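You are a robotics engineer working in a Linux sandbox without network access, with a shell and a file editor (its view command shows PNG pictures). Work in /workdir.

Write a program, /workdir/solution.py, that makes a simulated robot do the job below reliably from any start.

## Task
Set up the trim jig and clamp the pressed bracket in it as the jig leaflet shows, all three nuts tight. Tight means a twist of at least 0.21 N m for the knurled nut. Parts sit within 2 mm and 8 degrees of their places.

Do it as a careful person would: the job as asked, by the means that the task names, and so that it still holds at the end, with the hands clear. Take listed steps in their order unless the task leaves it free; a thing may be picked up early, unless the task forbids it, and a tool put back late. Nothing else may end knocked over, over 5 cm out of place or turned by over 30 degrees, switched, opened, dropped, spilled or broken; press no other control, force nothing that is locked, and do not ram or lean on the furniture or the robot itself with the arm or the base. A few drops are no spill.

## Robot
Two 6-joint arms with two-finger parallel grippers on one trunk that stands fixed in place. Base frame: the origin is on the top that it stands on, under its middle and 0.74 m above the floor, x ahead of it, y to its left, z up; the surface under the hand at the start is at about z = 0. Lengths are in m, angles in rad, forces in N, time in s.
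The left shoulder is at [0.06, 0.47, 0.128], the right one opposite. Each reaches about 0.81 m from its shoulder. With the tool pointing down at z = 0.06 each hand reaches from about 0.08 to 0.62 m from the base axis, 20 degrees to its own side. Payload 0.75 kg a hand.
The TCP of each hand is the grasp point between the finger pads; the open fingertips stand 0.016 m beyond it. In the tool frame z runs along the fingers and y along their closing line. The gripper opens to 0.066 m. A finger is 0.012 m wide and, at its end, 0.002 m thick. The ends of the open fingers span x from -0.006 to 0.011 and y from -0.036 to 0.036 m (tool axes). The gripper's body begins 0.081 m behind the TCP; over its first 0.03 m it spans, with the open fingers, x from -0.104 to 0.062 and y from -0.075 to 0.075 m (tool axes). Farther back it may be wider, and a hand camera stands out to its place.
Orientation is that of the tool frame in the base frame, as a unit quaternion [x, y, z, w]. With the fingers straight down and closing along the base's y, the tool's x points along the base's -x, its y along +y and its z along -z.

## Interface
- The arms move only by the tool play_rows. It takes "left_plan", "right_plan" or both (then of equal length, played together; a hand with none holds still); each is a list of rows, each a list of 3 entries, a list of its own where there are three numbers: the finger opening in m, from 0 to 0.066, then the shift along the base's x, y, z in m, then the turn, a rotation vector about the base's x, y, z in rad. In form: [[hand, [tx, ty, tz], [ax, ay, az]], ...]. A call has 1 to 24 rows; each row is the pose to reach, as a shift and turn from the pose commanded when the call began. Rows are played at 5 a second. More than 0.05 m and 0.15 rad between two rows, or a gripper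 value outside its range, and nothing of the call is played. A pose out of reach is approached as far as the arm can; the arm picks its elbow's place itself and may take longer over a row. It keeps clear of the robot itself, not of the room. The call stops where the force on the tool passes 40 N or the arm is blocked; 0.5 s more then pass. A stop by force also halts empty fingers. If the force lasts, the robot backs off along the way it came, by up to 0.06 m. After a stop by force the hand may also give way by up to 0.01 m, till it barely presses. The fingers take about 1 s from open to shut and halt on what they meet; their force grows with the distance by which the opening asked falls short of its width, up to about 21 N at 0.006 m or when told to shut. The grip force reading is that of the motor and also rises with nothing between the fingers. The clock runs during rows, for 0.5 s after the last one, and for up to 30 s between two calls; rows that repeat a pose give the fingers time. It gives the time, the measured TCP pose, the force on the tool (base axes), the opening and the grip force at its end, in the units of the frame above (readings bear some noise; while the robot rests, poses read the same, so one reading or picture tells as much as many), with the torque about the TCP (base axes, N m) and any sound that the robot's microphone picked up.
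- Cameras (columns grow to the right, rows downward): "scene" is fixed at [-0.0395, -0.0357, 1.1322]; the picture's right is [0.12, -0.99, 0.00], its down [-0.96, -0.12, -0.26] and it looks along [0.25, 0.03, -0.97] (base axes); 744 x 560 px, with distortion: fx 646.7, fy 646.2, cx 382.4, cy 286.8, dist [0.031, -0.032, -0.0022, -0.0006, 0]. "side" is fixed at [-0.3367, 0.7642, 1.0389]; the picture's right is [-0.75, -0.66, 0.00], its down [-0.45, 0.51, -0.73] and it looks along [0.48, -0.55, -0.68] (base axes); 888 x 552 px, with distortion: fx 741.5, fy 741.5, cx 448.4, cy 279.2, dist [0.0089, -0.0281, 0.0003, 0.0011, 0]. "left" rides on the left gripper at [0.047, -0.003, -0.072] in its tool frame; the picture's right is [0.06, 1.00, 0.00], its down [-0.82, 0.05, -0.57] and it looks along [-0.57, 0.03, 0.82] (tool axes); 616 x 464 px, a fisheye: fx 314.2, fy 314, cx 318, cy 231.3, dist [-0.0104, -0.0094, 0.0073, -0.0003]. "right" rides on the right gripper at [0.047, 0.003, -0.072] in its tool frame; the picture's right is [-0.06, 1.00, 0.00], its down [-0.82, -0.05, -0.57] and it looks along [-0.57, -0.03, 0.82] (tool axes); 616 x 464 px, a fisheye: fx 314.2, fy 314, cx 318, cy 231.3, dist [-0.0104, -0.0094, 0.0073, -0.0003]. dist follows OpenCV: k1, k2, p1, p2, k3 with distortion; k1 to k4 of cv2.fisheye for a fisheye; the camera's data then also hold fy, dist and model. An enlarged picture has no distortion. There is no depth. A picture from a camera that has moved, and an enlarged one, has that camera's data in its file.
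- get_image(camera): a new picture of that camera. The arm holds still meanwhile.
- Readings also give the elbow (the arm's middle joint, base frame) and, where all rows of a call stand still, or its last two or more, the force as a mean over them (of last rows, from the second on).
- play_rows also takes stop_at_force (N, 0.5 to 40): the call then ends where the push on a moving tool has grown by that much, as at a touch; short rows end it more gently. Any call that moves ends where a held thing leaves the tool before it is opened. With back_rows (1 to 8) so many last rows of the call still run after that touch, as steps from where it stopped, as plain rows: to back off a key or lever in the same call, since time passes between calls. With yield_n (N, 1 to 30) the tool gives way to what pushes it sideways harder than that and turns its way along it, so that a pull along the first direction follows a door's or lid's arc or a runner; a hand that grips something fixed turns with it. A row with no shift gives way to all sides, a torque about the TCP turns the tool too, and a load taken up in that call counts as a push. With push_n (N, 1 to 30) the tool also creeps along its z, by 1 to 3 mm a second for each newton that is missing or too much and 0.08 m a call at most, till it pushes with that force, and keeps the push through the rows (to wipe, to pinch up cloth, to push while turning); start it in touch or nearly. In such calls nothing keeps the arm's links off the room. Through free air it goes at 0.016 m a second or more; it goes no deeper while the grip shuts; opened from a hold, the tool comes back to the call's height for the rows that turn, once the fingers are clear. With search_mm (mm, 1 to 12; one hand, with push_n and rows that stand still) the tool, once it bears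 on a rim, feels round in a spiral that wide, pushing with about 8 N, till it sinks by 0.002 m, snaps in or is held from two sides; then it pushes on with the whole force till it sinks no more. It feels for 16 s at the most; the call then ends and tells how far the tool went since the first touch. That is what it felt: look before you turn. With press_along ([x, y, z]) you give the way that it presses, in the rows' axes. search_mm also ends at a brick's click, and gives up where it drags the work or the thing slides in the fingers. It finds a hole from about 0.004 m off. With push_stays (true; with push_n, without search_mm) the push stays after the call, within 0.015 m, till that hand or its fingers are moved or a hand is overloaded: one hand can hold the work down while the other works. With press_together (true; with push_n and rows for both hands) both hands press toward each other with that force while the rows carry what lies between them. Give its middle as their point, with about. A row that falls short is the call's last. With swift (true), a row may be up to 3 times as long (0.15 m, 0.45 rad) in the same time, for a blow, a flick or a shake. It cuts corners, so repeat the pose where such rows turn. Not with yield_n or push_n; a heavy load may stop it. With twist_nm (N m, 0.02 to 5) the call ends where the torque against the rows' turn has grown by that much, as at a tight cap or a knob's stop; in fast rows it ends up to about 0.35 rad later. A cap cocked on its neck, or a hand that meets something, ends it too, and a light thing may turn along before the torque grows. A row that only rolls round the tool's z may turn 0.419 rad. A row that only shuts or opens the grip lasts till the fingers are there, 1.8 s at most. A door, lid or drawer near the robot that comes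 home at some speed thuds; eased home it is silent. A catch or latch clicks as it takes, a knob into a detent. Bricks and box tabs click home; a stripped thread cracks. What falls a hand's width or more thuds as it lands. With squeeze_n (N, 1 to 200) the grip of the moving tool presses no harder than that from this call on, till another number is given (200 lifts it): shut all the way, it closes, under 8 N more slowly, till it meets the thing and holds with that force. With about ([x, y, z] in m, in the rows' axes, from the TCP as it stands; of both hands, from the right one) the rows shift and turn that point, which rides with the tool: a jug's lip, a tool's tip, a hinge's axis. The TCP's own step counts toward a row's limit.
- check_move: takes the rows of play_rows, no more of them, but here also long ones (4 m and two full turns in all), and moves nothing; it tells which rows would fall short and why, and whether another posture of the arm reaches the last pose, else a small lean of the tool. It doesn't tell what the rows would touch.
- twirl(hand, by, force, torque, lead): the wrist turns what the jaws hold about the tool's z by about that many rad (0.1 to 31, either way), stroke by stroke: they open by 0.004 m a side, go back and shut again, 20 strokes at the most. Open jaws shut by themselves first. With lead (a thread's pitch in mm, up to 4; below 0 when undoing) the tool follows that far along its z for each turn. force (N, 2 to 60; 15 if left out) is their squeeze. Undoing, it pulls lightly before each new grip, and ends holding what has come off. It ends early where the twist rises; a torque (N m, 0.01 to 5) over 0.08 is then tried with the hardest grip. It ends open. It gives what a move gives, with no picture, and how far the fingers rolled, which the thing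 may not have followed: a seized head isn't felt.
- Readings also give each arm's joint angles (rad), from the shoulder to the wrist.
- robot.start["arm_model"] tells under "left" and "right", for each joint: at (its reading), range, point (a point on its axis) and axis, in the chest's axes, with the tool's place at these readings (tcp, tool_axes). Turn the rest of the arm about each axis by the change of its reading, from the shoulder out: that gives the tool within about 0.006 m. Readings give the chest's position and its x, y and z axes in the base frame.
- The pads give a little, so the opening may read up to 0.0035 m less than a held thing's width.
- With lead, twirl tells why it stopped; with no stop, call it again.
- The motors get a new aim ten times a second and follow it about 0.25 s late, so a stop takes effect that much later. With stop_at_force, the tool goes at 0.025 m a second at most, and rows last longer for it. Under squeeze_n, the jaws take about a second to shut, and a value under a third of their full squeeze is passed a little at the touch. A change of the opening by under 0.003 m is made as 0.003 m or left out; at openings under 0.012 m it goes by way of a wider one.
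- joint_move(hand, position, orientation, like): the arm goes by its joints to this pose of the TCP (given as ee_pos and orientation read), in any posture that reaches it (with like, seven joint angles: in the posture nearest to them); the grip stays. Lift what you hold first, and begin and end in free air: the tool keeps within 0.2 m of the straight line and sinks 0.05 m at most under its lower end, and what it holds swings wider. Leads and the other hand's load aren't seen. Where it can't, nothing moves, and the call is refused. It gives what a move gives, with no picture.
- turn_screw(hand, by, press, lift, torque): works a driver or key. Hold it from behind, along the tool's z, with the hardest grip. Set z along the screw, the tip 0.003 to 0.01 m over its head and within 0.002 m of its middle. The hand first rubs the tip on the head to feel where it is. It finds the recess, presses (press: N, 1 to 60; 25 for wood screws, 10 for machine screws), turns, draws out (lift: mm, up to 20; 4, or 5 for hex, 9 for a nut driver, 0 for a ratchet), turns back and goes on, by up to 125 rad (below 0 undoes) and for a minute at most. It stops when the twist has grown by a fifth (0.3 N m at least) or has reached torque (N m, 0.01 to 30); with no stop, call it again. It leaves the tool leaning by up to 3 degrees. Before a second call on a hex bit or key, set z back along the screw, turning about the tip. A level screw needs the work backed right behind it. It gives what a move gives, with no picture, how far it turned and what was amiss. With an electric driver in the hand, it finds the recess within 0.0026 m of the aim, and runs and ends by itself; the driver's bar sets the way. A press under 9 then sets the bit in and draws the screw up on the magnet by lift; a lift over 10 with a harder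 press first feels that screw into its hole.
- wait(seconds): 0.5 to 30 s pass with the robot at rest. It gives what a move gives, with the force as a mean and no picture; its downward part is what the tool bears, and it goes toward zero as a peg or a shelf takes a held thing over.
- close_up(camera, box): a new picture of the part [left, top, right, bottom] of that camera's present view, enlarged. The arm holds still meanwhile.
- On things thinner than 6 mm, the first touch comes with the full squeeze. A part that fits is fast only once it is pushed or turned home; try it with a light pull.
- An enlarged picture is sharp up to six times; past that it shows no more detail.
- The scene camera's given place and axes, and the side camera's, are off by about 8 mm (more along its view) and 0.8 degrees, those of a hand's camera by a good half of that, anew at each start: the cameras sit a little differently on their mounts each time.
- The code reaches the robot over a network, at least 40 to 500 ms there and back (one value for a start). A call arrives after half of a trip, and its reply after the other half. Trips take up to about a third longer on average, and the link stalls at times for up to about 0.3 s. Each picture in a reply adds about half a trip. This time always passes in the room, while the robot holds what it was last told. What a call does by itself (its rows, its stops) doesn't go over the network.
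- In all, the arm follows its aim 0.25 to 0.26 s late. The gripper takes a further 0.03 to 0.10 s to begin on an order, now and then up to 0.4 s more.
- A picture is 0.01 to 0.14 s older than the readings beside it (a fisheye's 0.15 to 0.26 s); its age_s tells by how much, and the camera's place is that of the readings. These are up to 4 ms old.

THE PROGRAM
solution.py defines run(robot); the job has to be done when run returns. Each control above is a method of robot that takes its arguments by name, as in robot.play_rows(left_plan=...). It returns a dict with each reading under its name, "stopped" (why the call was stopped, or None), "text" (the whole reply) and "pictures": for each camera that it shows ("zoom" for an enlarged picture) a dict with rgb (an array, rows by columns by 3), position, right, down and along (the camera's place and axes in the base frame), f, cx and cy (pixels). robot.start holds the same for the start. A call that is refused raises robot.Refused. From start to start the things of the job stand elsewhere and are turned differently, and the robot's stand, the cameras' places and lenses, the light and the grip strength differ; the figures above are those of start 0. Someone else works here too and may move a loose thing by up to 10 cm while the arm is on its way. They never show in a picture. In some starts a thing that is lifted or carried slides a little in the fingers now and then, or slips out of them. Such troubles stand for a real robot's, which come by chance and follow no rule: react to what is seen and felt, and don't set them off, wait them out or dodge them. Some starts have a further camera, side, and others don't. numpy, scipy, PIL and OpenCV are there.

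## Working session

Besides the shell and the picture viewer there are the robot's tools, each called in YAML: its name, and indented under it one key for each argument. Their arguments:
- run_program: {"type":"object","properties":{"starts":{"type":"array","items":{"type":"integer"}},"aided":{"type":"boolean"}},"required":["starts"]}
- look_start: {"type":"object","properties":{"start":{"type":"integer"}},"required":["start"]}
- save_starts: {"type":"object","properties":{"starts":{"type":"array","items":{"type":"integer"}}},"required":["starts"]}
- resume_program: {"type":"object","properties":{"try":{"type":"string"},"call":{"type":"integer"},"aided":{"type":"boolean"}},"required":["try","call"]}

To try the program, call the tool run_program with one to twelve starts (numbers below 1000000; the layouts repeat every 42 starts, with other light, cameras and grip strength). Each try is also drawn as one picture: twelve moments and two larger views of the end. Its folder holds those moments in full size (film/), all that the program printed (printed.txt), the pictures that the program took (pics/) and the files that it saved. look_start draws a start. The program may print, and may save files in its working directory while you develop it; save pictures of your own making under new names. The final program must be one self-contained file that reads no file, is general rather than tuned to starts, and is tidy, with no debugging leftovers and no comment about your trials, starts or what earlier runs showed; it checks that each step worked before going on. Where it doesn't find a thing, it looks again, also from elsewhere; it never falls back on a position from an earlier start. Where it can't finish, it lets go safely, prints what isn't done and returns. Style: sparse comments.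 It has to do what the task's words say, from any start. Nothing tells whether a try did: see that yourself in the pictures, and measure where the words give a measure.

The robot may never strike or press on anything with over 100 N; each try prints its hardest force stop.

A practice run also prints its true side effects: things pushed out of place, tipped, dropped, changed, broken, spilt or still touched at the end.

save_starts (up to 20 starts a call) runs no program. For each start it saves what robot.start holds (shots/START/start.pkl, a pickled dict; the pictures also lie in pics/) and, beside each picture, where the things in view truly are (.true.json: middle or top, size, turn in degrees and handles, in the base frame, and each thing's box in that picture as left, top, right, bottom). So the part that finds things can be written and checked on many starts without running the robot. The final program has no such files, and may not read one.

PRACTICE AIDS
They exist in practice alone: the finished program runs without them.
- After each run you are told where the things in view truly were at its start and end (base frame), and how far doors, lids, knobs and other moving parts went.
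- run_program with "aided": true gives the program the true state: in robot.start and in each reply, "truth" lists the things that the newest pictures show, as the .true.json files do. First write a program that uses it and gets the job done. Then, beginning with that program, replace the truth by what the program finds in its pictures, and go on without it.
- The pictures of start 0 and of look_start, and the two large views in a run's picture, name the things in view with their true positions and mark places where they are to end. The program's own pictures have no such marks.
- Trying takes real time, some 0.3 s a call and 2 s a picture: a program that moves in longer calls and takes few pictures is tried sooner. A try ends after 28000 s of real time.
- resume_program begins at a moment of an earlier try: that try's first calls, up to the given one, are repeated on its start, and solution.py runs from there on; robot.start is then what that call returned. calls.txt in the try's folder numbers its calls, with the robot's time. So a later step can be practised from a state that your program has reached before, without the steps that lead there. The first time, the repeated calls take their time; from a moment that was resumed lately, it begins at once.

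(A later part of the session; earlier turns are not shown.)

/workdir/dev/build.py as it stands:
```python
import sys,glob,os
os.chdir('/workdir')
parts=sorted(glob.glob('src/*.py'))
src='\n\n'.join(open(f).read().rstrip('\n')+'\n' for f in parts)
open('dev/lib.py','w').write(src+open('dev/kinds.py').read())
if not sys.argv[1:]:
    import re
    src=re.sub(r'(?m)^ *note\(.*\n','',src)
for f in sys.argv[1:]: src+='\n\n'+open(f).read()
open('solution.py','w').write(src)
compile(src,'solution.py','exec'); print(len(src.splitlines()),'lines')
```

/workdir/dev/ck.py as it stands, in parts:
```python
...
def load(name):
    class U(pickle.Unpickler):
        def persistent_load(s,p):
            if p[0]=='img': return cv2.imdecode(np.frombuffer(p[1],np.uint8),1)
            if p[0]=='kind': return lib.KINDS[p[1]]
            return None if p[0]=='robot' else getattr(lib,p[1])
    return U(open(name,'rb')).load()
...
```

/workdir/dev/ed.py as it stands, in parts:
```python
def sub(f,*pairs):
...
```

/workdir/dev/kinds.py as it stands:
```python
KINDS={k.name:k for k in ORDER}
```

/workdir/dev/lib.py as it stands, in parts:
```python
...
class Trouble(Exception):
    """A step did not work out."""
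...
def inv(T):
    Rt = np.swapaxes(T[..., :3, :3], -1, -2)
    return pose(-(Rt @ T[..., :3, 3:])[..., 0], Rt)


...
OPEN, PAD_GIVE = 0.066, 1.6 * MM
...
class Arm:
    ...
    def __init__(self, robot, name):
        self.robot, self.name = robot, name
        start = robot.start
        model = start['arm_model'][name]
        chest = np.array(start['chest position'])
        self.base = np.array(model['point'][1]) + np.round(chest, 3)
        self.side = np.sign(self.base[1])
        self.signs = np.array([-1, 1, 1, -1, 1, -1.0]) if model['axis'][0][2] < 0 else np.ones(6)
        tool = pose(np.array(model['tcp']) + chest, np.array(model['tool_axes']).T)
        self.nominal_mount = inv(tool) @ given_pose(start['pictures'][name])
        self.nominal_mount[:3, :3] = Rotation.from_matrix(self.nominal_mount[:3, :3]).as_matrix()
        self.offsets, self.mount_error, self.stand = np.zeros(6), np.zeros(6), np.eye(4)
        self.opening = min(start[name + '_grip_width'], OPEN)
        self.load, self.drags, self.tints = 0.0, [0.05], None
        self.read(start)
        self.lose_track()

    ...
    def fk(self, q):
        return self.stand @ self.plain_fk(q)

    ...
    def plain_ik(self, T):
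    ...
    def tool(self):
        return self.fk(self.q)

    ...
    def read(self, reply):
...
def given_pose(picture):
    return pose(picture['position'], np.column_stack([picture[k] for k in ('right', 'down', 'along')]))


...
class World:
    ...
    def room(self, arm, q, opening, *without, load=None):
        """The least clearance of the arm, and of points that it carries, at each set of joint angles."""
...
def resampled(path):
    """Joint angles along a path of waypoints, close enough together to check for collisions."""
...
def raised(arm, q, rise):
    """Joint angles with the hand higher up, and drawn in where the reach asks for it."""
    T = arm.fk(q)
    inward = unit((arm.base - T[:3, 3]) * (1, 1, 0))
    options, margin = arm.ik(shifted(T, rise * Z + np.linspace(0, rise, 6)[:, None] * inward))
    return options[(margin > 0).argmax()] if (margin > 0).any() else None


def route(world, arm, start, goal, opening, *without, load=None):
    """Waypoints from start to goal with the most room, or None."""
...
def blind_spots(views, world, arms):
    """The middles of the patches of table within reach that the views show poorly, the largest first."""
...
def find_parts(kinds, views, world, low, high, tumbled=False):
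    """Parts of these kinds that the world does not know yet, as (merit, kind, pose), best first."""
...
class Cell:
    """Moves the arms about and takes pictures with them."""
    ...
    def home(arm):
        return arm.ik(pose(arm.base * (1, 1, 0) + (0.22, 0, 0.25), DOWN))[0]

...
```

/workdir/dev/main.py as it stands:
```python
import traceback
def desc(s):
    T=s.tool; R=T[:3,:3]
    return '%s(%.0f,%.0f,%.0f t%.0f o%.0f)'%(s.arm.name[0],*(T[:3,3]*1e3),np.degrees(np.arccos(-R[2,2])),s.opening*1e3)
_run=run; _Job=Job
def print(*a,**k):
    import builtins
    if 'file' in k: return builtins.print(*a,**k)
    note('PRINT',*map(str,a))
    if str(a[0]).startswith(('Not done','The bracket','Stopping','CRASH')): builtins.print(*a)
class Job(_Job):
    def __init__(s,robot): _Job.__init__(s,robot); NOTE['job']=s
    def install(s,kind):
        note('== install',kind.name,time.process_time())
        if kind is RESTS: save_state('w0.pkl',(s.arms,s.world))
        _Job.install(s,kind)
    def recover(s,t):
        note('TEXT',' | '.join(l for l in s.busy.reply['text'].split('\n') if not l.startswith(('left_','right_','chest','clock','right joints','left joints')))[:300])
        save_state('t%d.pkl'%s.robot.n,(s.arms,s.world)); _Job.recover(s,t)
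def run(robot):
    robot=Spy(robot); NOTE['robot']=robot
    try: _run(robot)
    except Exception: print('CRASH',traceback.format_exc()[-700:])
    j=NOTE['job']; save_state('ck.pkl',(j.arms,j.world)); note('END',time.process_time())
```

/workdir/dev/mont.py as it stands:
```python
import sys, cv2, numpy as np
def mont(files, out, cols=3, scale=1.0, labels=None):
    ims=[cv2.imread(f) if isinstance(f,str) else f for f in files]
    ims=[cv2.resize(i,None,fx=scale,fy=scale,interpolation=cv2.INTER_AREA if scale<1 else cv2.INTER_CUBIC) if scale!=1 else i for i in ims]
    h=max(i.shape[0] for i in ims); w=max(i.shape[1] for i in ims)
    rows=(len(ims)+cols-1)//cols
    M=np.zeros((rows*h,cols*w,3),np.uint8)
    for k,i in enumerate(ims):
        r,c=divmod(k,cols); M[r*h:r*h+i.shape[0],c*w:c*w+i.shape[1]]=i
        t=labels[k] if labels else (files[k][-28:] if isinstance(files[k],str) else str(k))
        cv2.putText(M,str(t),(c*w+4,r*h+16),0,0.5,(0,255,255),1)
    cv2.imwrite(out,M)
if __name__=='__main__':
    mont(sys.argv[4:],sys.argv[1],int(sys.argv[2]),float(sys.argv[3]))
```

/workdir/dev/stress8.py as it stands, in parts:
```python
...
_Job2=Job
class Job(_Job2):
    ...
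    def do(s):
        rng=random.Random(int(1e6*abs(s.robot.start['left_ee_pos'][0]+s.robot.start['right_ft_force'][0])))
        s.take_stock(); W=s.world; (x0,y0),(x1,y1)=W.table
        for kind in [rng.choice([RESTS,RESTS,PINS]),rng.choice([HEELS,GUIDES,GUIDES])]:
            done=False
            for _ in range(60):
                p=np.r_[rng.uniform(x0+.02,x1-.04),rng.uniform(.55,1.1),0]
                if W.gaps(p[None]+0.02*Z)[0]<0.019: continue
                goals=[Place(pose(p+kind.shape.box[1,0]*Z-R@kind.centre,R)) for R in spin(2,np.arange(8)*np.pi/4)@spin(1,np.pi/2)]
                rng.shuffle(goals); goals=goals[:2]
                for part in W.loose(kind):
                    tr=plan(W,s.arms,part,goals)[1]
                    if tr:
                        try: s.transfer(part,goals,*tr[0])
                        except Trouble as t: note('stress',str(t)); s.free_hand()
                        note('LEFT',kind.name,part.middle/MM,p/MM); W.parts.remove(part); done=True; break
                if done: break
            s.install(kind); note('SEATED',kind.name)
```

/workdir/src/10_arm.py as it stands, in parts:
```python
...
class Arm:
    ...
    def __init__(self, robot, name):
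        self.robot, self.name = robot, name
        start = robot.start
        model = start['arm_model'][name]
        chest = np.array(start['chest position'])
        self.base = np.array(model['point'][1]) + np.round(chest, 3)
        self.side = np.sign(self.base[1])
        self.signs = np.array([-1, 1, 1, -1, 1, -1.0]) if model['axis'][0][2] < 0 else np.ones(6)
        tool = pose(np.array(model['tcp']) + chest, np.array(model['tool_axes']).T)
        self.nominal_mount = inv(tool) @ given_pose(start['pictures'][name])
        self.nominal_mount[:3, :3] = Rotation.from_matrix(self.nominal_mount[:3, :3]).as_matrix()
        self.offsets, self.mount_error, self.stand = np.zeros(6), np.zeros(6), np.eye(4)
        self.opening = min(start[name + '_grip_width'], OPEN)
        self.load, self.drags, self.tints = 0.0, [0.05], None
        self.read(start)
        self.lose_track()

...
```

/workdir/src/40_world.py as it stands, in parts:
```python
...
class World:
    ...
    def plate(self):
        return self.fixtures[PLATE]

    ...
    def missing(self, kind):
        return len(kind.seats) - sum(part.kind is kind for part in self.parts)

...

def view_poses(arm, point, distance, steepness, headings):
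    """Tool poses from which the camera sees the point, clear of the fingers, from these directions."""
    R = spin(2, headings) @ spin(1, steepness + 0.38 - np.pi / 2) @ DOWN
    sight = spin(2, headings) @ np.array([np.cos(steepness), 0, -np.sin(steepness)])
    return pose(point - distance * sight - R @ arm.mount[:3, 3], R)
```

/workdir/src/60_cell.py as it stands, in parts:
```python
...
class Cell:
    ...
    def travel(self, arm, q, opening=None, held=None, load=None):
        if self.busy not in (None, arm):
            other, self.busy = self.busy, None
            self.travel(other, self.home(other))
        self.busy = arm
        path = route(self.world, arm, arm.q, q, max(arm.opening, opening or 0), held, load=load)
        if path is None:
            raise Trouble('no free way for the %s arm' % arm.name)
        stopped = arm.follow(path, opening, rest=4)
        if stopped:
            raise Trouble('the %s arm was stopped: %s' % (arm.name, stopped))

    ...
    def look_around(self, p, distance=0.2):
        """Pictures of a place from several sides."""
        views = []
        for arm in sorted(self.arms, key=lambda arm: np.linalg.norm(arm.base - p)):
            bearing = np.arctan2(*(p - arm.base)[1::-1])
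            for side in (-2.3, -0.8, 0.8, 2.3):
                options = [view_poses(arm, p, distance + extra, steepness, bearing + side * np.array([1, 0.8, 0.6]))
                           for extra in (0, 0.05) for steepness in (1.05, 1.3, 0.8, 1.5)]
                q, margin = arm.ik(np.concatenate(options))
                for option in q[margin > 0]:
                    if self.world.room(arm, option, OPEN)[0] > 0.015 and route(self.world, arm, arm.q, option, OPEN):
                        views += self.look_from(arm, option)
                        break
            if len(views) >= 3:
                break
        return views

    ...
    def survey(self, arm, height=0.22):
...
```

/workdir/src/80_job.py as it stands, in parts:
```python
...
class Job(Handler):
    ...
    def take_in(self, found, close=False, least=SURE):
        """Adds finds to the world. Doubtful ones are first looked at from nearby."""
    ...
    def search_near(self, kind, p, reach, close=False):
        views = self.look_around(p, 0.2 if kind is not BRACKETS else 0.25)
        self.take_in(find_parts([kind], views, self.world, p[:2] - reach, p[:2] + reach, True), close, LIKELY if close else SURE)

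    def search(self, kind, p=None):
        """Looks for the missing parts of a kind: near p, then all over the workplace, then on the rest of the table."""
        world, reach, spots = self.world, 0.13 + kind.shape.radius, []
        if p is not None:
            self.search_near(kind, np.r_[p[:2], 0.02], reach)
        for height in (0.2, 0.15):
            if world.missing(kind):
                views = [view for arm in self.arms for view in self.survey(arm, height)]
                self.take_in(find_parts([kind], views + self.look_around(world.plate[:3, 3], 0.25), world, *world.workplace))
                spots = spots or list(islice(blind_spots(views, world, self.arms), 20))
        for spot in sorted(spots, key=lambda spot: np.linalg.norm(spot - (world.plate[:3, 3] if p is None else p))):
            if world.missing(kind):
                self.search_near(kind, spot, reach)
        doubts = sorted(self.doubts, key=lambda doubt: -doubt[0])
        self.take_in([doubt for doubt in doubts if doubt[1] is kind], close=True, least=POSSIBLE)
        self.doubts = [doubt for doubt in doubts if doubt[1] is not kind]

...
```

run_program:
  starts: [260,261,263,264]

```text
start 260: the program ran to its end; ended at 1581 s after 661 calls; force stops 0; side effects: none; picture: runs/059_start260/film.png
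truly, at the start (base frame, m): black rest button middle [0.31, 0.411, 0.016], turned 89.0 degrees; black rest button middle [0.242, 0.178, 0.023], turned -169.0 degrees; black rest button middle [0.536, 0.325, 0.016], turned 151.0 degrees; brass locating pin middle [0.29, 0.31, 0.023], turned 51.0 degrees; brass locating pin middle [0.479, 0.096, 0.015], turned 103.0 degrees; red guide post middle [0.092, 0.096, 0.036], turned 131.0 degrees; red guide post middle [0.181, 0.383, 0.036], turned -86.0 degrees; blue heel post middle [0.485, 0.221, 0.02], turned -75.0 degrees; blue heel post middle [0.501, 0.277, 0.02], turned -51.0 degrees; blue heel post middle [0.09, 0.032, 0.02], turned 81.0 degrees; pressed seat bracket middle [0.435, -0.497, 0.015], turned -118.0 degrees; clamp strap middle [0.411, -0.245, 0.02], turned -91.0 degrees; thick washer middle [0.329, -0.244, 0.017], turned -91.0 degrees; clamp strap middle [0.41, -0.291, 0.02], turned -91.0 degrees; thick washer middle [0.328, -0.29, 0.017], turned -91.0 degrees; clamp strap middle [0.409, -0.337, 0.02], turned -91.0 degrees
truly, at the end (base frame, m): black rest button middle [0.31, 0.411, 0.016], turned 89.0 degrees; black rest button middle [0.242, 0.178, 0.023], turned -169.0 degrees; black rest button middle [0.536, 0.325, 0.016], turned 151.0 degrees; brass locating pin middle [0.367, -0.146, 0.029], turned -80.0 degrees; brass locating pin middle [0.367, 0.046, 0.029], turned 35.0 degrees; red guide post middle [0.335, -0.178, 0.042], turned -83.0 degrees; red guide post middle [0.335, 0.078, 0.042], turned 93.0 degrees; blue heel post middle [0.485, 0.221, 0.02], turned -75.0 degrees; blue heel post middle [0.501, 0.277, 0.02], turned -51.0 degrees; blue heel post middle [0.09, 0.032, 0.02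], turned 81.0 degrees; pressed seat bracket middle [0.435, -0.497, 0.015], turned -118.0 degrees; clamp strap middle [0.411, -0.245, 0.02], turned -91.0 degrees; thick washer middle [0.329, -0.244, 0.017], turned -91.0 degrees; clamp strap middle [0.41, -0.291, 0.02], turned -91.0 degrees; thick washer middle [0.328, -0.29, 0.017], turned -91.0 degrees; clamp strap middle [0.409, -0.337, 0.02], turned -91.0 degrees
Not done: 3 x rest button to be seated, 3 x heel post to be seated, 1 x bracket to be seated, 3 x strap to be seated, 3 x washer to be seated, 3 x nut to be seated, 3 x nut to be tightened.

start 261: the program ran to its end; ended at 1500 s after 677 calls; force stops 0; side effects: none; picture: runs/059_start261/film.png
truly, at the start (base frame, m): black rest button middle [0.213, 0.191, 0.011], turned 87.0 degrees; black rest button middle [0.549, 0.215, 0.016], turned 84.0 degrees; black rest button middle [0.242, 0.064, 0.016], turned -96.0 degrees; brass locating pin middle [0.403, 0.264, 0.023], turned -103.0 degrees; brass locating pin middle [0.353, 0.068, 0.021], turned 111.0 degrees; red guide post middle [0.36, 0.293, 0.036], turned 78.0 degrees; red guide post middle [0.189, 0.036, 0.036], turned 150.0 degrees; blue heel post middle [0.308, 0.295, 0.02], turned 131.0 degrees; blue heel post middle [0.161, 0.183, 0.02], turned -147.0 degrees; blue heel post middle [0.456, 0.281, 0.02], turned 103.0 degrees; pressed seat bracket middle [0.356, -0.553, 0.015], turned 26.0 degrees; clamp strap middle [0.383, -0.302, 0.02], turned -84.0 degrees; thick washer middle [0.302, -0.311, 0.017], turned -84.0 degrees; clamp strap middle [0.388, -0.348, 0.02], turned -84.0 degrees; thick washer middle [0.307, -0.357, 0.017], turned -84.0 degrees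; clamp strap middle [0.393, -0.394, 0.02], turned -84.0 degrees
truly, at the end (base frame, m): black rest button middle [0.367, -0.1, 0.022], turned -47.0 degrees; black rest button middle [0.303, -0.196, 0.022], turned 45.0 degrees; black rest button middle [0.303, -0.004, 0.022], turned 173.0 degrees; brass locating pin middle [0.403, 0.264, 0.023], turned -103.0 degrees; brass locating pin middle [0.353, 0.068, 0.021], turned 111.0 degrees; red guide post middle [0.36, 0.293, 0.036], turned 78.0 degrees; red guide post middle [0.189, 0.036, 0.036], turned 150.0 degrees; blue heel post middle [0.239, -0.196, 0.026], turned 54.0 degrees; blue heel post middle [0.431, -0.1, 0.026], turned -88.0 degrees; blue heel post middle [0.239, -0.004, 0.026], turned -63.0 degrees; pressed seat bracket middle [0.356, -0.553, 0.015], turned 26.0 degrees; clamp strap middle [0.383, -0.302, 0.02], turned -84.0 degrees; thick washer middle [0.302, -0.311, 0.017], turned -84.0 degrees; clamp strap middle [0.388, -0.348, 0.02], turned -84.0 degrees; thick washer middle [0.307, -0.357, 0.017], turned -84.0 degrees; clamp strap middle [0.393, -0.394, 0.02], turned -84.0 degrees
Not done: 2 x locating pin to be seated, 2 x guide post to be seated, 1 x bracket to be seated, 3 x strap to be seated, 3 x washer to be seated, 3 x nut to be seated, 3 x nut to be tightened.

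start 263: the program ran to its end; ended at 1393 s after 641 calls; force stops 0; side effects: none; picture: runs/059_start263/film.png
truly, at the start (base frame, m): black rest button middle [0.601, 0.179, 0.016], turned -110.0 degrees; black rest button middle [0.475, -0.006, 0.016], turned -65.0 degrees; black rest button middle [0.13, 0.069, 0.016], turned -149.0 degrees; brass locating pin middle [0.12, 0.18, 0.023], turned 43.0 degrees; brass locating pin middle [0.351, 0.362, 0.023], turned 163.0 degrees; red guide post middle [0.481, 0.052, 0.036], turned 124.0 degrees; red guide post middle [0.58, 0.25, 0.036], turned 107.0 degrees; blue heel post middle [0.441, 0.113, 0.02], turned -63.0 degrees; blue heel post middle [0.206, 0.016, 0.02], turned -38.0 degrees; blue heel post middle [0.185, 0.141, 0.02], turned -78.0 degrees; pressed seat bracket middle [0.452, -0.47, 0.015], turned -162.0 degrees; clamp strap middle [0.43, -0.249, 0.02], turned -93.0 degrees; thick washer middle [0.348, -0.245, 0.017], turned -93.0 degrees; clamp strap middle [0.428, -0.295, 0.02], turned -93.0 degrees; thick washer middle [0.346, -0.291, 0.017], turned -93.0 degrees; clamp strap middle [0.425, -0.341, 0.02], turned -93.0 degrees
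truly, at the end (base frame, m): black rest button middle [0.303, 0.046, 0.022], turned 146.0 degrees; black rest button middle [0.367, -0.05, 0.022], turned -96.0 degrees; black rest button middle [0.303, -0.146, 0.022], turned 145.0 degrees; brass locating pin middle [0.12, 0.18, 0.023], turned 43.0 degrees; brass locating pin middle [0.351, 0.362, 0.023], turned 163.0 degrees; red guide post middle [0.481, 0.052, 0.036], turned 124.0 degrees; red guide post middle [0.58, 0.25, 0.036], turned 107.0 degrees; blue heel post middle [0.431, -0.05, 0.026], turned 80.0 degrees; blue heel post middle [0.239, -0.146, 0.026], turned 146.0 degrees; blue heel post middle [0.239, 0.046, 0.026], turned 116.0 degrees; pressed seat bracket middle [0.452, -0.47, 0.015], turned -162.0 degrees; clamp strap middle [0.43, -0.249, 0.02], turned -93.0 degrees; thick washer middle [0.348, -0.245, 0.017], turned -93.0 degrees; clamp strap middle [0.428, -0.295, 0.02], turned -93.0 degrees; thick washer middle [0.346, -0.291, 0.017], turned -93.0 degrees; clamp strap middle [0.425, -0.341, 0.02], turned -93.0 degrees
Not done: 2 x locating pin to be seated, 2 x guide post to be seated, 1 x bracket to be seated, 3 x strap to be seated, 3 x washer to be seated, 3 x nut to be seated, 3 x nut to be tightened.

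start 264: the program ran to its end; ended at 1180 s after 482 calls; force stops 0; side effects: none; picture: runs/059_start264/film.png
truly, at the start (base frame, m): black rest button middle [0.205, 0.191, 0.016], turned -165.0 degrees; black rest button middle [0.157, -0.024, 0.016], turned 93.0 degrees; black rest button middle [0.107, -0.014, 0.016], turned -158.0 degrees; brass locating pin middle [0.365, 0.017, 0.023], turned 110.0 degrees; brass locating pin middle [0.486, -0.128, 0.023], turned 5.0 degrees; red guide post middle [0.07, -0.105, 0.036], turned -139.0 degrees; red guide post middle [0.463, 0.0, 0.036], turned 31.0 degrees; blue heel post middle [0.163, 0.208, 0.02], turned 171.0 degrees; blue heel post middle [0.391, 0.29, 0.02], turned 93.0 degrees; blue heel post middle [0.16, -0.212, 0.02], turned -81.0 degrees; pressed seat bracket middle [0.409, -0.602, 0.015], turned -34.0 degrees; clamp strap middle [0.429, -0.353, 0.02], turned -85.0 degrees; thick washer middle [0.348, -0.36, 0.017], turned -85.0 degrees; clamp strap middle [0.433, -0.398, 0.02], turned -85.0 degrees; thick washer middle [0.351, -0.406, 0.017], turned -85.0 degrees; clamp strap middle [0.437, -0.444, 0.02], turned -85.0 degrees
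truly, at the end (base frame, m): black rest button middle [0.367, -0.15, 0.022], turned 61.0 degrees; black rest button middle [0.228, 0.719, 0.011], turned -45.0 degrees; black rest button middle [0.303, -0.054, 0.022], turned -127.0 degrees; brass locating pin middle [0.365, 0.017, 0.023], turned 110.0 degrees; brass locating pin middle [0.486, -0.128, 0.023], turned 5.0 degrees; red guide post middle [0.07, -0.105, 0.036], turned -139.0 degrees; red guide post middle [0.463, 0.0, 0.036], turned 31.0 degrees; blue heel post middle [0.163, 0.208, 0.02], turned 171.0 degrees; blue heel post middle [0.391, 0.29, 0.02], turned 93.0 degrees; blue heel post middle [0.16, -0.212, 0.02], turned -81.0 degrees; pressed seat bracket middle [0.409, -0.602, 0.015], turned -34.0 degrees; clamp strap middle [0.429, -0.353, 0.02], turned -85.0 degrees; thick washer middle [0.348, -0.36, 0.017], turned -85.0 degrees; clamp strap middle [0.433, -0.398, 0.02], turned -85.0 degrees; thick washer middle [0.351, -0.406, 0.017], turned -85.0 degrees; clamp strap middle [0.437, -0.444, 0.02], turned -85.0 degrees
Stopping: not every rest button could be put in its place.
Not done: 1 x rest button to be seated, 2 x locating pin to be seated, 3 x heel post to be seated, 2 x guide post to be seated, 1 x bracket to be seated, 3 x strap to be seated, 3 x washer to be seated, 3 x nut to be seated, 3 x nut to be tightened.
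```

```bash
cd /workdir; for s in 260 261 263 264; do echo == $s; grep -n "LEFT\|SEATED\|find \|TROUBLE\|PRINT\|END" runs/059_start$s/log.txt | awk -F: '$1>14' | cut -c1-130; done
```

```text
== 260
15:85 find locating pin 1.17 [480.38  85.75  14.07] 68.32
16:95 find locating pin 1.19 [480.37  86.24  15.42] 66.65
24:110 LEFT locating pin [ 110.52 1004.66   15.95] [ 111.67 1003.49    0.  ]
43:385 find locating pin 1.02 [ 112.02 1003.58   17.25] 89.65
44:394 find locating pin 1.08 [ 111.56 1004.32   16.64] 91.57
55:412 SEATED locating pin
64:427 LEFT guide post [304.72 756.73  10.47] [304.87 759.94   0.  ]
76:559 find guide post 1.05 [320.6   79.47  29.  ] 0.0
77:642 find guide post 1.27 [304.23 756.76  10.42] 90.0
89:660 SEATED guide post
90:661 PRINT Not done: 3 x rest button to be seated, 3 x heel post to be seated, 1 x bracket to be seated, 3 x strap to be seated,
91:661 END 160.24
== 261
15:91 find locating pin 1.28 [355.47  61.62  21.43] 37.57
23:106 LEFT rest button [638.35 863.9   11.1 ] [633.52 862.63   0.  ]
54:388 find rest button 1.4 [639.09 864.93  10.96] 90.0
65:409 SEATED rest button
73:424 LEFT heel post [454.67 604.6   10.9 ] [456.16 605.04   0.  ]
95:647 find heel post 1.37 [454.89 604.26  10.93] 90.0
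110:675 SEATED heel post
111:677 PRINT Not done: 2 x locating pin to be seated, 2 x guide post to be seated, 1 x bracket to be seated, 3 x strap to be seat
112:677 END 146.39
== 263
22:93 LEFT rest button [583.43 590.94  10.96] [582.07 586.3    0.  ]
44:234 find rest button 0.89 [ 429.32 -269.02   15.55] 104.36
45:243 find rest button 0.87 [ 418.98 -303.35   27.43] 90.0
46:252 find rest button 0.93 [ 427.81 -310.81    7.34] 90.0
47:252 find rest button 0.86 [ 421.64 -322.28   26.07] 36.07
48:252 find rest button 0.87 [421.94 113.92  14.8 ] 60.06
49:271 find rest button 0.89 [415.27 114.07  18.14] 90.0
50:322 find rest button 0.87 [  81.2  -632.71   15.26] 15.06
51:348 find rest button 1.29 [582.91 591.39  10.95] 90.0
62:368 SEATED rest button
71:383 LEFT heel post [530.8  794.17  11.  ] [530.8  792.92   0.  ]
93:621 find heel post 1.44 [521.24 793.92  11.08] 90.0
104:640 SEATED heel post
105:641 PRINT Not done: 2 x locating pin to be seated, 2 x guide post to be seated, 1 x bracket to be seated, 3 x strap to be seat
106:641 END 170.33
== 264
22:94 LEFT rest button [231.64 718.9   10.96] [233.5  721.67   0.  ]
44:181 find rest button 0.9 [-17.17 404.89  29.94] 0.0
45:191 find rest button 0.87 [ 436.5  -406.24   35.62] 90.0
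46:200 find rest button 0.92 [ 445.32 -372.37   20.01] 74.9
47:200 find rest button 0.86 [ 438.95 -365.96   10.18] 90.0
48:252 find rest button 0.94 [ 532.73 -147.22   33.26] 70.37
49:261 find rest button 0.86 [ 438.19 -357.24   26.08] 90.0
50:270 find rest button 0.86 [ 446.97 -411.05   13.03] 97.76
51:279 find rest button 0.92 [ 442.74 -367.61   28.31] 90.0
52:279 find rest button 0.88 [ 442.06 -367.26   14.66] 78.9
53:297 find rest button 1.11 [ 440.97 -417.72   15.31] 90.0
54:306 find rest button 0.87 [ 439.71 -363.35   13.32] 90.0
55:306 find rest button 1.05 [ 455.84 -390.68   35.11] 71.82
56:315 find rest button 1.04 [ 451.46 -413.72   13.93] 59.5
57:324 find rest button 0.86 [ 440.47 -373.18   27.44] 90.0
58:324 find rest button 0.97 [ 442.85 -400.87   39.68] 180.0
59:333 find rest button 0.91 [ 441.36 -368.16   12.55] 90.0
60:333 find rest button 0.89 [ 445.61 -372.8    19.91] 73.59
61:361 find rest button 0.87 [ 473.14 -414.97   18.76] 55.3
62:370 find rest button 0.88 [ 445.27 -406.03    7.21] 90.0
63:370 find rest button 0.87 [ 441.81 -368.51   13.92] 81.65
64:370 find rest button 0.86 [ 445.11 -371.     19.31] 57.65
65:390 find rest button 0.92 [ -30.02 -533.9    35.36] 0.58
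66:408 PRINT Leaving out a picture: no free way for the right arm.
67:410 PRINT Leaving out a picture: no free way for the right arm.
68:412 PRINT Leaving out a picture: no free way for the right arm.
69:414 PRINT Leaving out a picture: no free way for the right arm.
70:416 PRINT Leaving out a picture: no free way for the right arm.
71:418 PRINT Leaving out a picture: no free way for the right arm.
72:420 PRINT Leaving out a picture: no free way for the right arm.
73:422 PRINT Leaving out a picture: no free way for the right arm.
74:424 PRINT Leaving out a picture: no free way for the right arm.
75:426 PRINT Leaving out a picture: no free way for the right arm.
76:428 PRINT Leaving out a picture: no free way for the right arm.
77:430 PRINT Leaving out a picture: no free way for the right arm.
78:432 PRINT Leaving out a picture: no free way for the right arm.
79:434 PRINT Leaving out a picture: no free way for the right arm.
80:436 PRINT Leaving out a picture: no free way for the right arm.
81:438 PRINT Leaving out a picture: no free way for the right arm.
82:440 PRINT Leaving out a picture: no free way for the right arm.
83:442 PRINT Leaving out a picture: no free way for the right arm.
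84:444 PRINT Leaving out a picture: no free way for the right arm.
85:446 PRINT Leaving out a picture: no free way for the right arm.
86:448 PRINT Leaving out a picture: no free way for the right arm.
87:450 PRINT Leaving out a picture: no free way for the right arm.
88:452 PRINT Leaving out a picture: no free way for the right arm.
89:454 PRINT Leaving out a picture: no free way for the right arm.
90:456 PRINT Leaving out a picture: no free way for the right arm.
91:458 PRINT Leaving out a picture: no free way for the right arm.
92:460 PRINT Leaving out a picture: no free way for the right arm.
93:462 PRINT Leaving out a picture: no free way for the right arm.
94:464 PRINT Leaving out a picture: no free way for the right arm.
95:466 PRINT Leaving out a picture: no free way for the right arm.
96:468 PRINT Leaving out a picture: no free way for the right arm.
97:470 PRINT Leaving out a picture: no free way for the right arm.
98:472 PRINT Leaving out a picture: no free way for the right arm.
99:474 PRINT Leaving out a picture: no free way for the right arm.
100:476 PRINT Leaving out a picture: no free way for the right arm.
101:478 PRINT Leaving out a picture: no free way for the right arm.
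102:480 PRINT Leaving out a picture: no free way for the right arm.
103:482 find rest button 0.92 [ 442.74 -367.61   28.31] 90.0
104:482 find rest button 0.92 [ 445.32 -372.37   20.01] 74.9
105:482 find rest button 0.91 [ 441.36 -368.16   12.55] 90.0
106:482 find rest button 0.89 [ 445.61 -372.8    19.91] 73.59
107:482 find rest button 0.88 [ 445.27 -406.03    7.21] 90.0
108:482 find rest button 0.88 [ 442.06 -367.26   14.66] 78.9
109:482 find rest button 0.87 [ 441.81 -368.51   13.92] 81.65
110:482 find rest button 0.87 [ 439.71 -363.35   13.32] 90.0
111:482 find rest button 0.86 [ 440.47 -373.18   27.44] 90.0
112:482 find rest button 0.86 [ 438.95 -365.96   10.18] 90.0
113:482 find rest button 0.86 [ 445.11 -371.     19.31] 57.65
114:482 PRINT Stopping: not every rest button could be put in its place.
115:482 PRINT Not done: 1 x rest button to be seated, 2 x locating pin to be seated, 3 x heel post to be seated, 2 x guide post to
116:482 END 226.22
```

```bash
cd /workdir/dev; cat > t41.py <<'E'
from ck import *
arms,W=load('../runs/059_start264/ck.pkl')
a=arms[1]; print(a.q,a.tool[:3,3],a.tool[:3,2],a.lost,W.room(a,a.q,OPEN), W.table)
h=Cell.home(a); print(h,W.room(a,h,OPEN))
print(route(W,a,a.q,h,OPEN))
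for level in (0.11,0.14,0.18,0.23):
    print(level,raised(a,a.q,max(level-a.fk(a.q)[2,3],0)))
print(W.room(a,resampled([a.q,h]),OPEN)*1e3)
print([(p.kind.name,np.round(p.middle*1e3)) for p in W.parts])
print(arms[0].q)
E
python3 t41.py; sed -n 380,425p ../runs/059_start264/calls.txt | tr '\n' ';'
```

```text
[-2.35 -0.34  2.27  0.11  1.29 -2.18] [-0.08 -0.64  0.13] [ 0.12 -0.03 -0.99] False [0.02] [[-0.04 -0.74]
 [ 0.73  1.05]]
[-0.   -0.47  1.94  0.    1.66 -0.  ] [0.03]
None
0.11 [-2.35 -0.34  2.27  0.11  1.29 -2.18]
0.14 [-2.35 -0.35  2.24  0.11  1.33 -2.18]
0.18 [-2.36 -0.39  2.13  0.11  1.47 -2.16]
0.23 [-2.36 -0.4   1.97  0.11  1.64 -2.14]
[ 15.47  12.65   9.89   7.18   4.53   1.94  -0.59  -3.05  -5.46  -7.79 -10.07 -12.27 -14.42 -16.53 -18.56 -20.52 -22.42 -24.24 -25.99 -27.67 -29.27 -30.8  -32.25 -33.63
 -34.93 -36.16 -37.31 -38.38 -39.37 -40.29 -41.12 -41.88 -42.56 -43.16 -43.67 -44.11 -44.47 -44.75 -44.94 -45.06 -45.09 -45.05 -44.92 -44.72 -44.43 -44.06 -43.61 -43.09
 -42.48 -41.79 -41.02 -40.18 -39.25 -38.25 -37.17 -36.01 -34.77 -33.46 -32.07 -30.61 -29.07 -27.45 -25.77 -24.01 -22.17 -20.27 -18.3  -16.25 -14.14 -11.95  -9.7   -7.39
  -5.01  -2.56  -0.05   2.52   5.16   7.85  10.61  13.42  16.29  25.    25.    25.    25.    25.    25.    25.    25.    25.    25.    25.    25.    25.    25.    25.
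  25.    25.    25.    25.    25.    25.    25.    25.    25.    25.    25.    25.    25.    25.    25.    25.    25.    25.    25.    25.    25.    25.    25.    25.
  25.    25.    25.    25.    25.    25.    25.    25.  ]
[('strap', array([ 448., -444.,   20.])), ('strap', array([ 444., -399.,   20.])), ('strap', array([ 440., -353.,   20.])), ('washer', array([ 367., -452.,   17.])), ('washer', array([ 362., -406.,   17.])), ('washer', array([ 358., -360.,   17.])), ('bracket', array([ 421., -603.,   15.])), ('guide post', array([  78., -107.,   36.])), ('rest button', array([ 376., -150.,   22.])), ('rest button', array([311., -54.,  22.])), ('nut', array([ 217., -396.,    9.])), ('guide post', array([471.,   1.,  36.])), ('heel post', array([ 169., -214.,   20.])), ('heel post', array([169., 206.,  20.])), ('heel post', array([397., 290.,  20.])), ('locating pin', array([ 495., -128.,   23.])), ('nut', array([ 310., -495.,   14.])), ('nut', array([ 228., -326.,   14.])), ('locating pin', array([373.,  17.,  23.]))]
[ 0.01 -0.47  1.95 -0.    1.66  0.01]
380 1006.6 s get_image;381 1011.1 s play_rows;382 1016.8 s play_rows;383 1018.1 s play_rows;384 1018.4 s get_image;385 1022.0 s play_rows;386 1022.2 s get_image;387 1026.6 s play_rows;388 1026.9 s get_image;389 1031.1 s play_rows;390 1031.4 s get_image;391 1039.7 s play_rows;392 1045.1 s play_rows;393 1045.4 s get_image;394 1048.9 s play_rows;395 1049.2 s get_image;396 1053.6 s play_rows;397 1053.9 s get_image;398 1058.5 s play_rows;399 1058.8 s get_image;400 1068.9 s play_rows;401 1072.1 s play_rows;402 1072.4 s get_image;403 1076.7 s play_rows;404 1076.9 s get_image;405 1081.5 s play_rows;406 1081.8 s get_image;407 1085.3 s play_rows;408 1085.6 s get_image;409 1088.6 s play_rows;410 1089.6 s joint_move;411 1091.2 s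 play_rows;412 1092.1 s joint_move;413 1093.7 s play_rows;414 1094.7 s joint_move;415 1096.2 s play_rows;416 1097.2 s joint_move;417 1098.7 s play_rows;418 1099.7 s joint_move;419 1101.2 s play_rows;420 1102.2 s joint_move;421 1103.7 s play_rows;422 1104.7 s joint_move;423 1106.2 s play_rows;424 1107.2 s joint_move;425 1108.8 s play_rows;
```

```bash
cd /workdir/dev; cat > e_tmp.py <<'E'
from ed import sub
sub('40_world.py',
('''def view_poses(''','''def detour(world, arm, stops, goal, opening, *without, load=None):
    """Waypoints to the goal by way of as many of these stops as it takes, or None."""
    path, start = [], arm.q
    for stop in stops:
        roomy = world.room(arm, stop, opening, *without, load=load)[0] > 0.01
        if roomy and (leg := route(world, arm, start, stop, opening, *without, load=load)):
            path, start = path + leg, stop
            if leg := route(world, arm, start, goal, opening, *without, load=load):
                return path + leg
    return None


def view_poses('''))
sub('10_arm.py',("self.load, self.drags, self.tints = 0.0, [0.05], None","self.load, self.drags, self.tints, self.visited = 0.0, [0.05], None, []"))
sub('60_cell.py',
("""        path = route(self.world, arm, arm.q, q, max(arm.opening, opening or 0), held, load=load)
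        if path is None:
            raise Trouble('no free way for the %s arm' % arm.name)
""","""        widest = max(arm.opening, opening or 0)
        path = (route(self.world, arm, arm.q, q, widest, held, load=load)
                or detour(self.world, arm, arm.visited + [self.home(arm)], q, widest, held, load=load))
        if path is None:
            raise Trouble('no free way for the %s arm' % arm.name)
        arm.visited = [arm.q] + arm.visited[:5]
"""),
("route(self.world, arm, arm.q, option, OPEN)","route(self.world, arm, self.home(arm), option, OPEN)"))
sub('80_job.py',
(("        world, reach, spots = self.world","        doubts = sorted("),
"""        world, reach = self.world, 0.13 + kind.shape.radius
        if p is not None:
            self.search_near(kind, np.r_[p[:2], 0.02], reach)
        origin = world.plate[:3, 3] if p is None else p
        for height in (0.2, 0.15):
            if not world.missing(kind):
                break
            views = [view for arm in self.arms for view in self.survey(arm, height)]
            self.take_in(find_parts([kind], views + self.look_around(world.plate[:3, 3], 0.25), world, *world.workplace))
            for spot in sorted(islice(blind_spots(views, world, self.arms), 20), key=lambda spot: np.linalg.norm(spot - origin)):
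                if world.missing(kind):
                    self.search_near(kind, spot, reach)
"""))
E
python3 e_tmp.py; cd ..; python3 dev/build.py dev/devlog.py dev/main.py dev/stress8.py; cd dev; cat > t41.py <<'E'
from ck import *
import time
arms,W=load('../runs/059_start264/ck.pkl')
a=arms[1]; h=Cell.home(a)
t=time.time(); print(detour(W,a,[a.q]*6+[h],h,OPEN),time.time()-t)
import pickle
for n in (1,8):
    c,views,sc,truth=load('../data/s%d.pkl'%n)
    print(type(c),len(views))
E
python3 t41.py; head -30 bench.py; ls ../data | head -30
```

```text
2467 lines
None 1.0203721523284912
<class 'lib.Cell'> 36
<class 'lib.Cell'> 36
from ck import *
import sys,truth,time,resource,os
lib.note=lambda *a:0
NM={'bla':RESTS,'bra':PINS,'blu':HEELS,'red':GUIDES}
def loadb(s):
    arms,W,vs=load('../bench/%d.pkl'%s); views=[]
    for d in vs:
        v=View.__new__(View); v.__dict__.update(d); v.cache={}; v.rgb=np.ascontiguousarray(cv2.imread(d['file'])[:,:,::-1]); views.append(v)
    return arms,W,views
def starts(): return sorted(int(os.path.basename(f)[:-4]) for f in glob.glob('../bench/*.pkl'))
if __name__=='__main__':
  kinds={'black':[RESTS],'all':PEGS+[NUTS]}[sys.argv[1]]
  sel=[int(x) for x in sys.argv[2:]] if not sys.argv[2].startswith('h') else starts()[int(sys.argv[2][1])::2]
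  for s in sel:
    arms,W,views=loadb(s); t=time.time()
    F=find_parts(kinds,views,W); tt=[x for x in truth.things(s) if NM.get(x['name'][:3]) in kinds and 'nut' not in x['name']]; o=[]; ghosts=[0]; nuts=[]
    for m,k,T in F:
        p=apply(T,k.shape.middle); tilt=np.degrees(angle(T[:3,2],Z))
        if k is NUTS: nuts.append('%.2f'%m); continue
        mt=[x for x in tt if NM[x['name'][:3]] is k and np.linalg.norm(p-x['centre'])<0.02]
        if mt:
            tt.remove(mt[0]); ok=abs(tilt-mt[0]['tilt'])<8 and abs(p[2]-mt[0]['centre'][2])<0.003
            if not ok or m<1.3 or len(kinds)==1: o.append('%s%.2f'%(k.name[0],m)+('' if ok else '(t%.0f TRUE %.0f)'%(tilt,mt[0]['tilt'])))
        else: ghosts.append(m)
    print(s,*o,'| ghost %.2f'%max(ghosts),*(['nuts']+nuts[:4] if nuts else []),*(['MISSED',[(x['name'][:3],x['centre'],x['tilt']) for x in tt]] if tt else []),flush=True)
  print('rss',resource.getrusage(0).ru_maxrss//1000)
s0.pkl
s1.pkl
s19.pkl
s2.pkl
s20.pkl
s24.pkl
s3.pkl
s31.pkl
s37.pkl
s5.pkl
s8.pkl
selfcol.pkl
w0.pkl
w1.pkl
w19.pkl
w2.pkl
w20.pkl
w24.pkl
w3.pkl
w31.pkl
w37.pkl
w5.pkl
w8.pkl
```

```bash
cd /workdir/dev; cat > t41.py <<'E'
from ck import *
import time
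arms,W=load('../runs/059_start264/ck.pkl')
a=arms[1]; h=Cell.home(a); p=np.array([-0.03,-0.534,0.035])
# camera poses of the last pictures -> joint poses
fs=sorted(glob.glob('../runs/059_start264/pics/*_right.png'),key=lambda f:int(f.split('/')[-1].split('_')[0]))[-8:]
Q=[]
for f in fs:
    d=json.load(open(f[:-4]+'.json')); T=given_pose(d)@inv(a.nominal_mount); q=a.plain_ik(T)[0]+a.offsets; Q.append(q); print(q, bool(route(W,a,h,q,OPEN)))
t=time.time(); r=detour(W,a,Q[::-1][1:7]+[h],h,OPEN); print(None if r is None else np.array(r),time.time()-t)
E
python3 t41.py
```

```text
[-2.46 -0.85  2.32  0.11  1.65  1.91] True
[-2.51 -0.87  2.33  0.09  1.77  0.84] True
[-2.3  -0.59  2.38 -0.11  1.65 -0.41] False
[-2.57 -0.82  2.3  -0.07  1.58 -2.34] True
[-2.07 -0.49  2.38  0.1   1.2   2.24] False
[-1.73 -0.64  2.49 -0.13  1.24  1.16] False
[-2.39 -0.61  2.47  0.14  1.23 -1.18] False
[-2.35 -0.33  2.28  0.13  1.29 -2.18] False
[[-2.39 -0.61  2.47  0.14  1.23 -1.18]
 [-1.73 -0.64  2.49 -0.13  1.24  1.16]
 [-2.07 -0.49  2.38  0.1   1.2   2.24]
 [-2.07 -0.53  2.23  0.09  1.38  2.26]
 [-2.57 -0.82  2.3  -0.07  1.58 -2.34]
 [-0.   -0.47  1.94  0.    1.66 -0.  ]] 0.727031946182251
```

```bash
cd /workdir; python3 - <<'E'
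import json
d=json.load(open('runs/058_start268/pics/000_scene.json')); print(d['position'])
s=open('dev/stress8.py').read()
s=s.replace("        rng=random","        if np.abs(np.array(s.robot.start['pictures']['scene']['position'])-%r).max()<2e-4: return _Job2.do(s)\n        rng=random"%d['position'])
open('dev/stress8b.py','w').write(s)
E
python3 dev/build.py dev/devlog.py dev/main.py dev/stress8b.py
```

```text
[0.0456, -0.2506, 1.1403]
2468 lines
```

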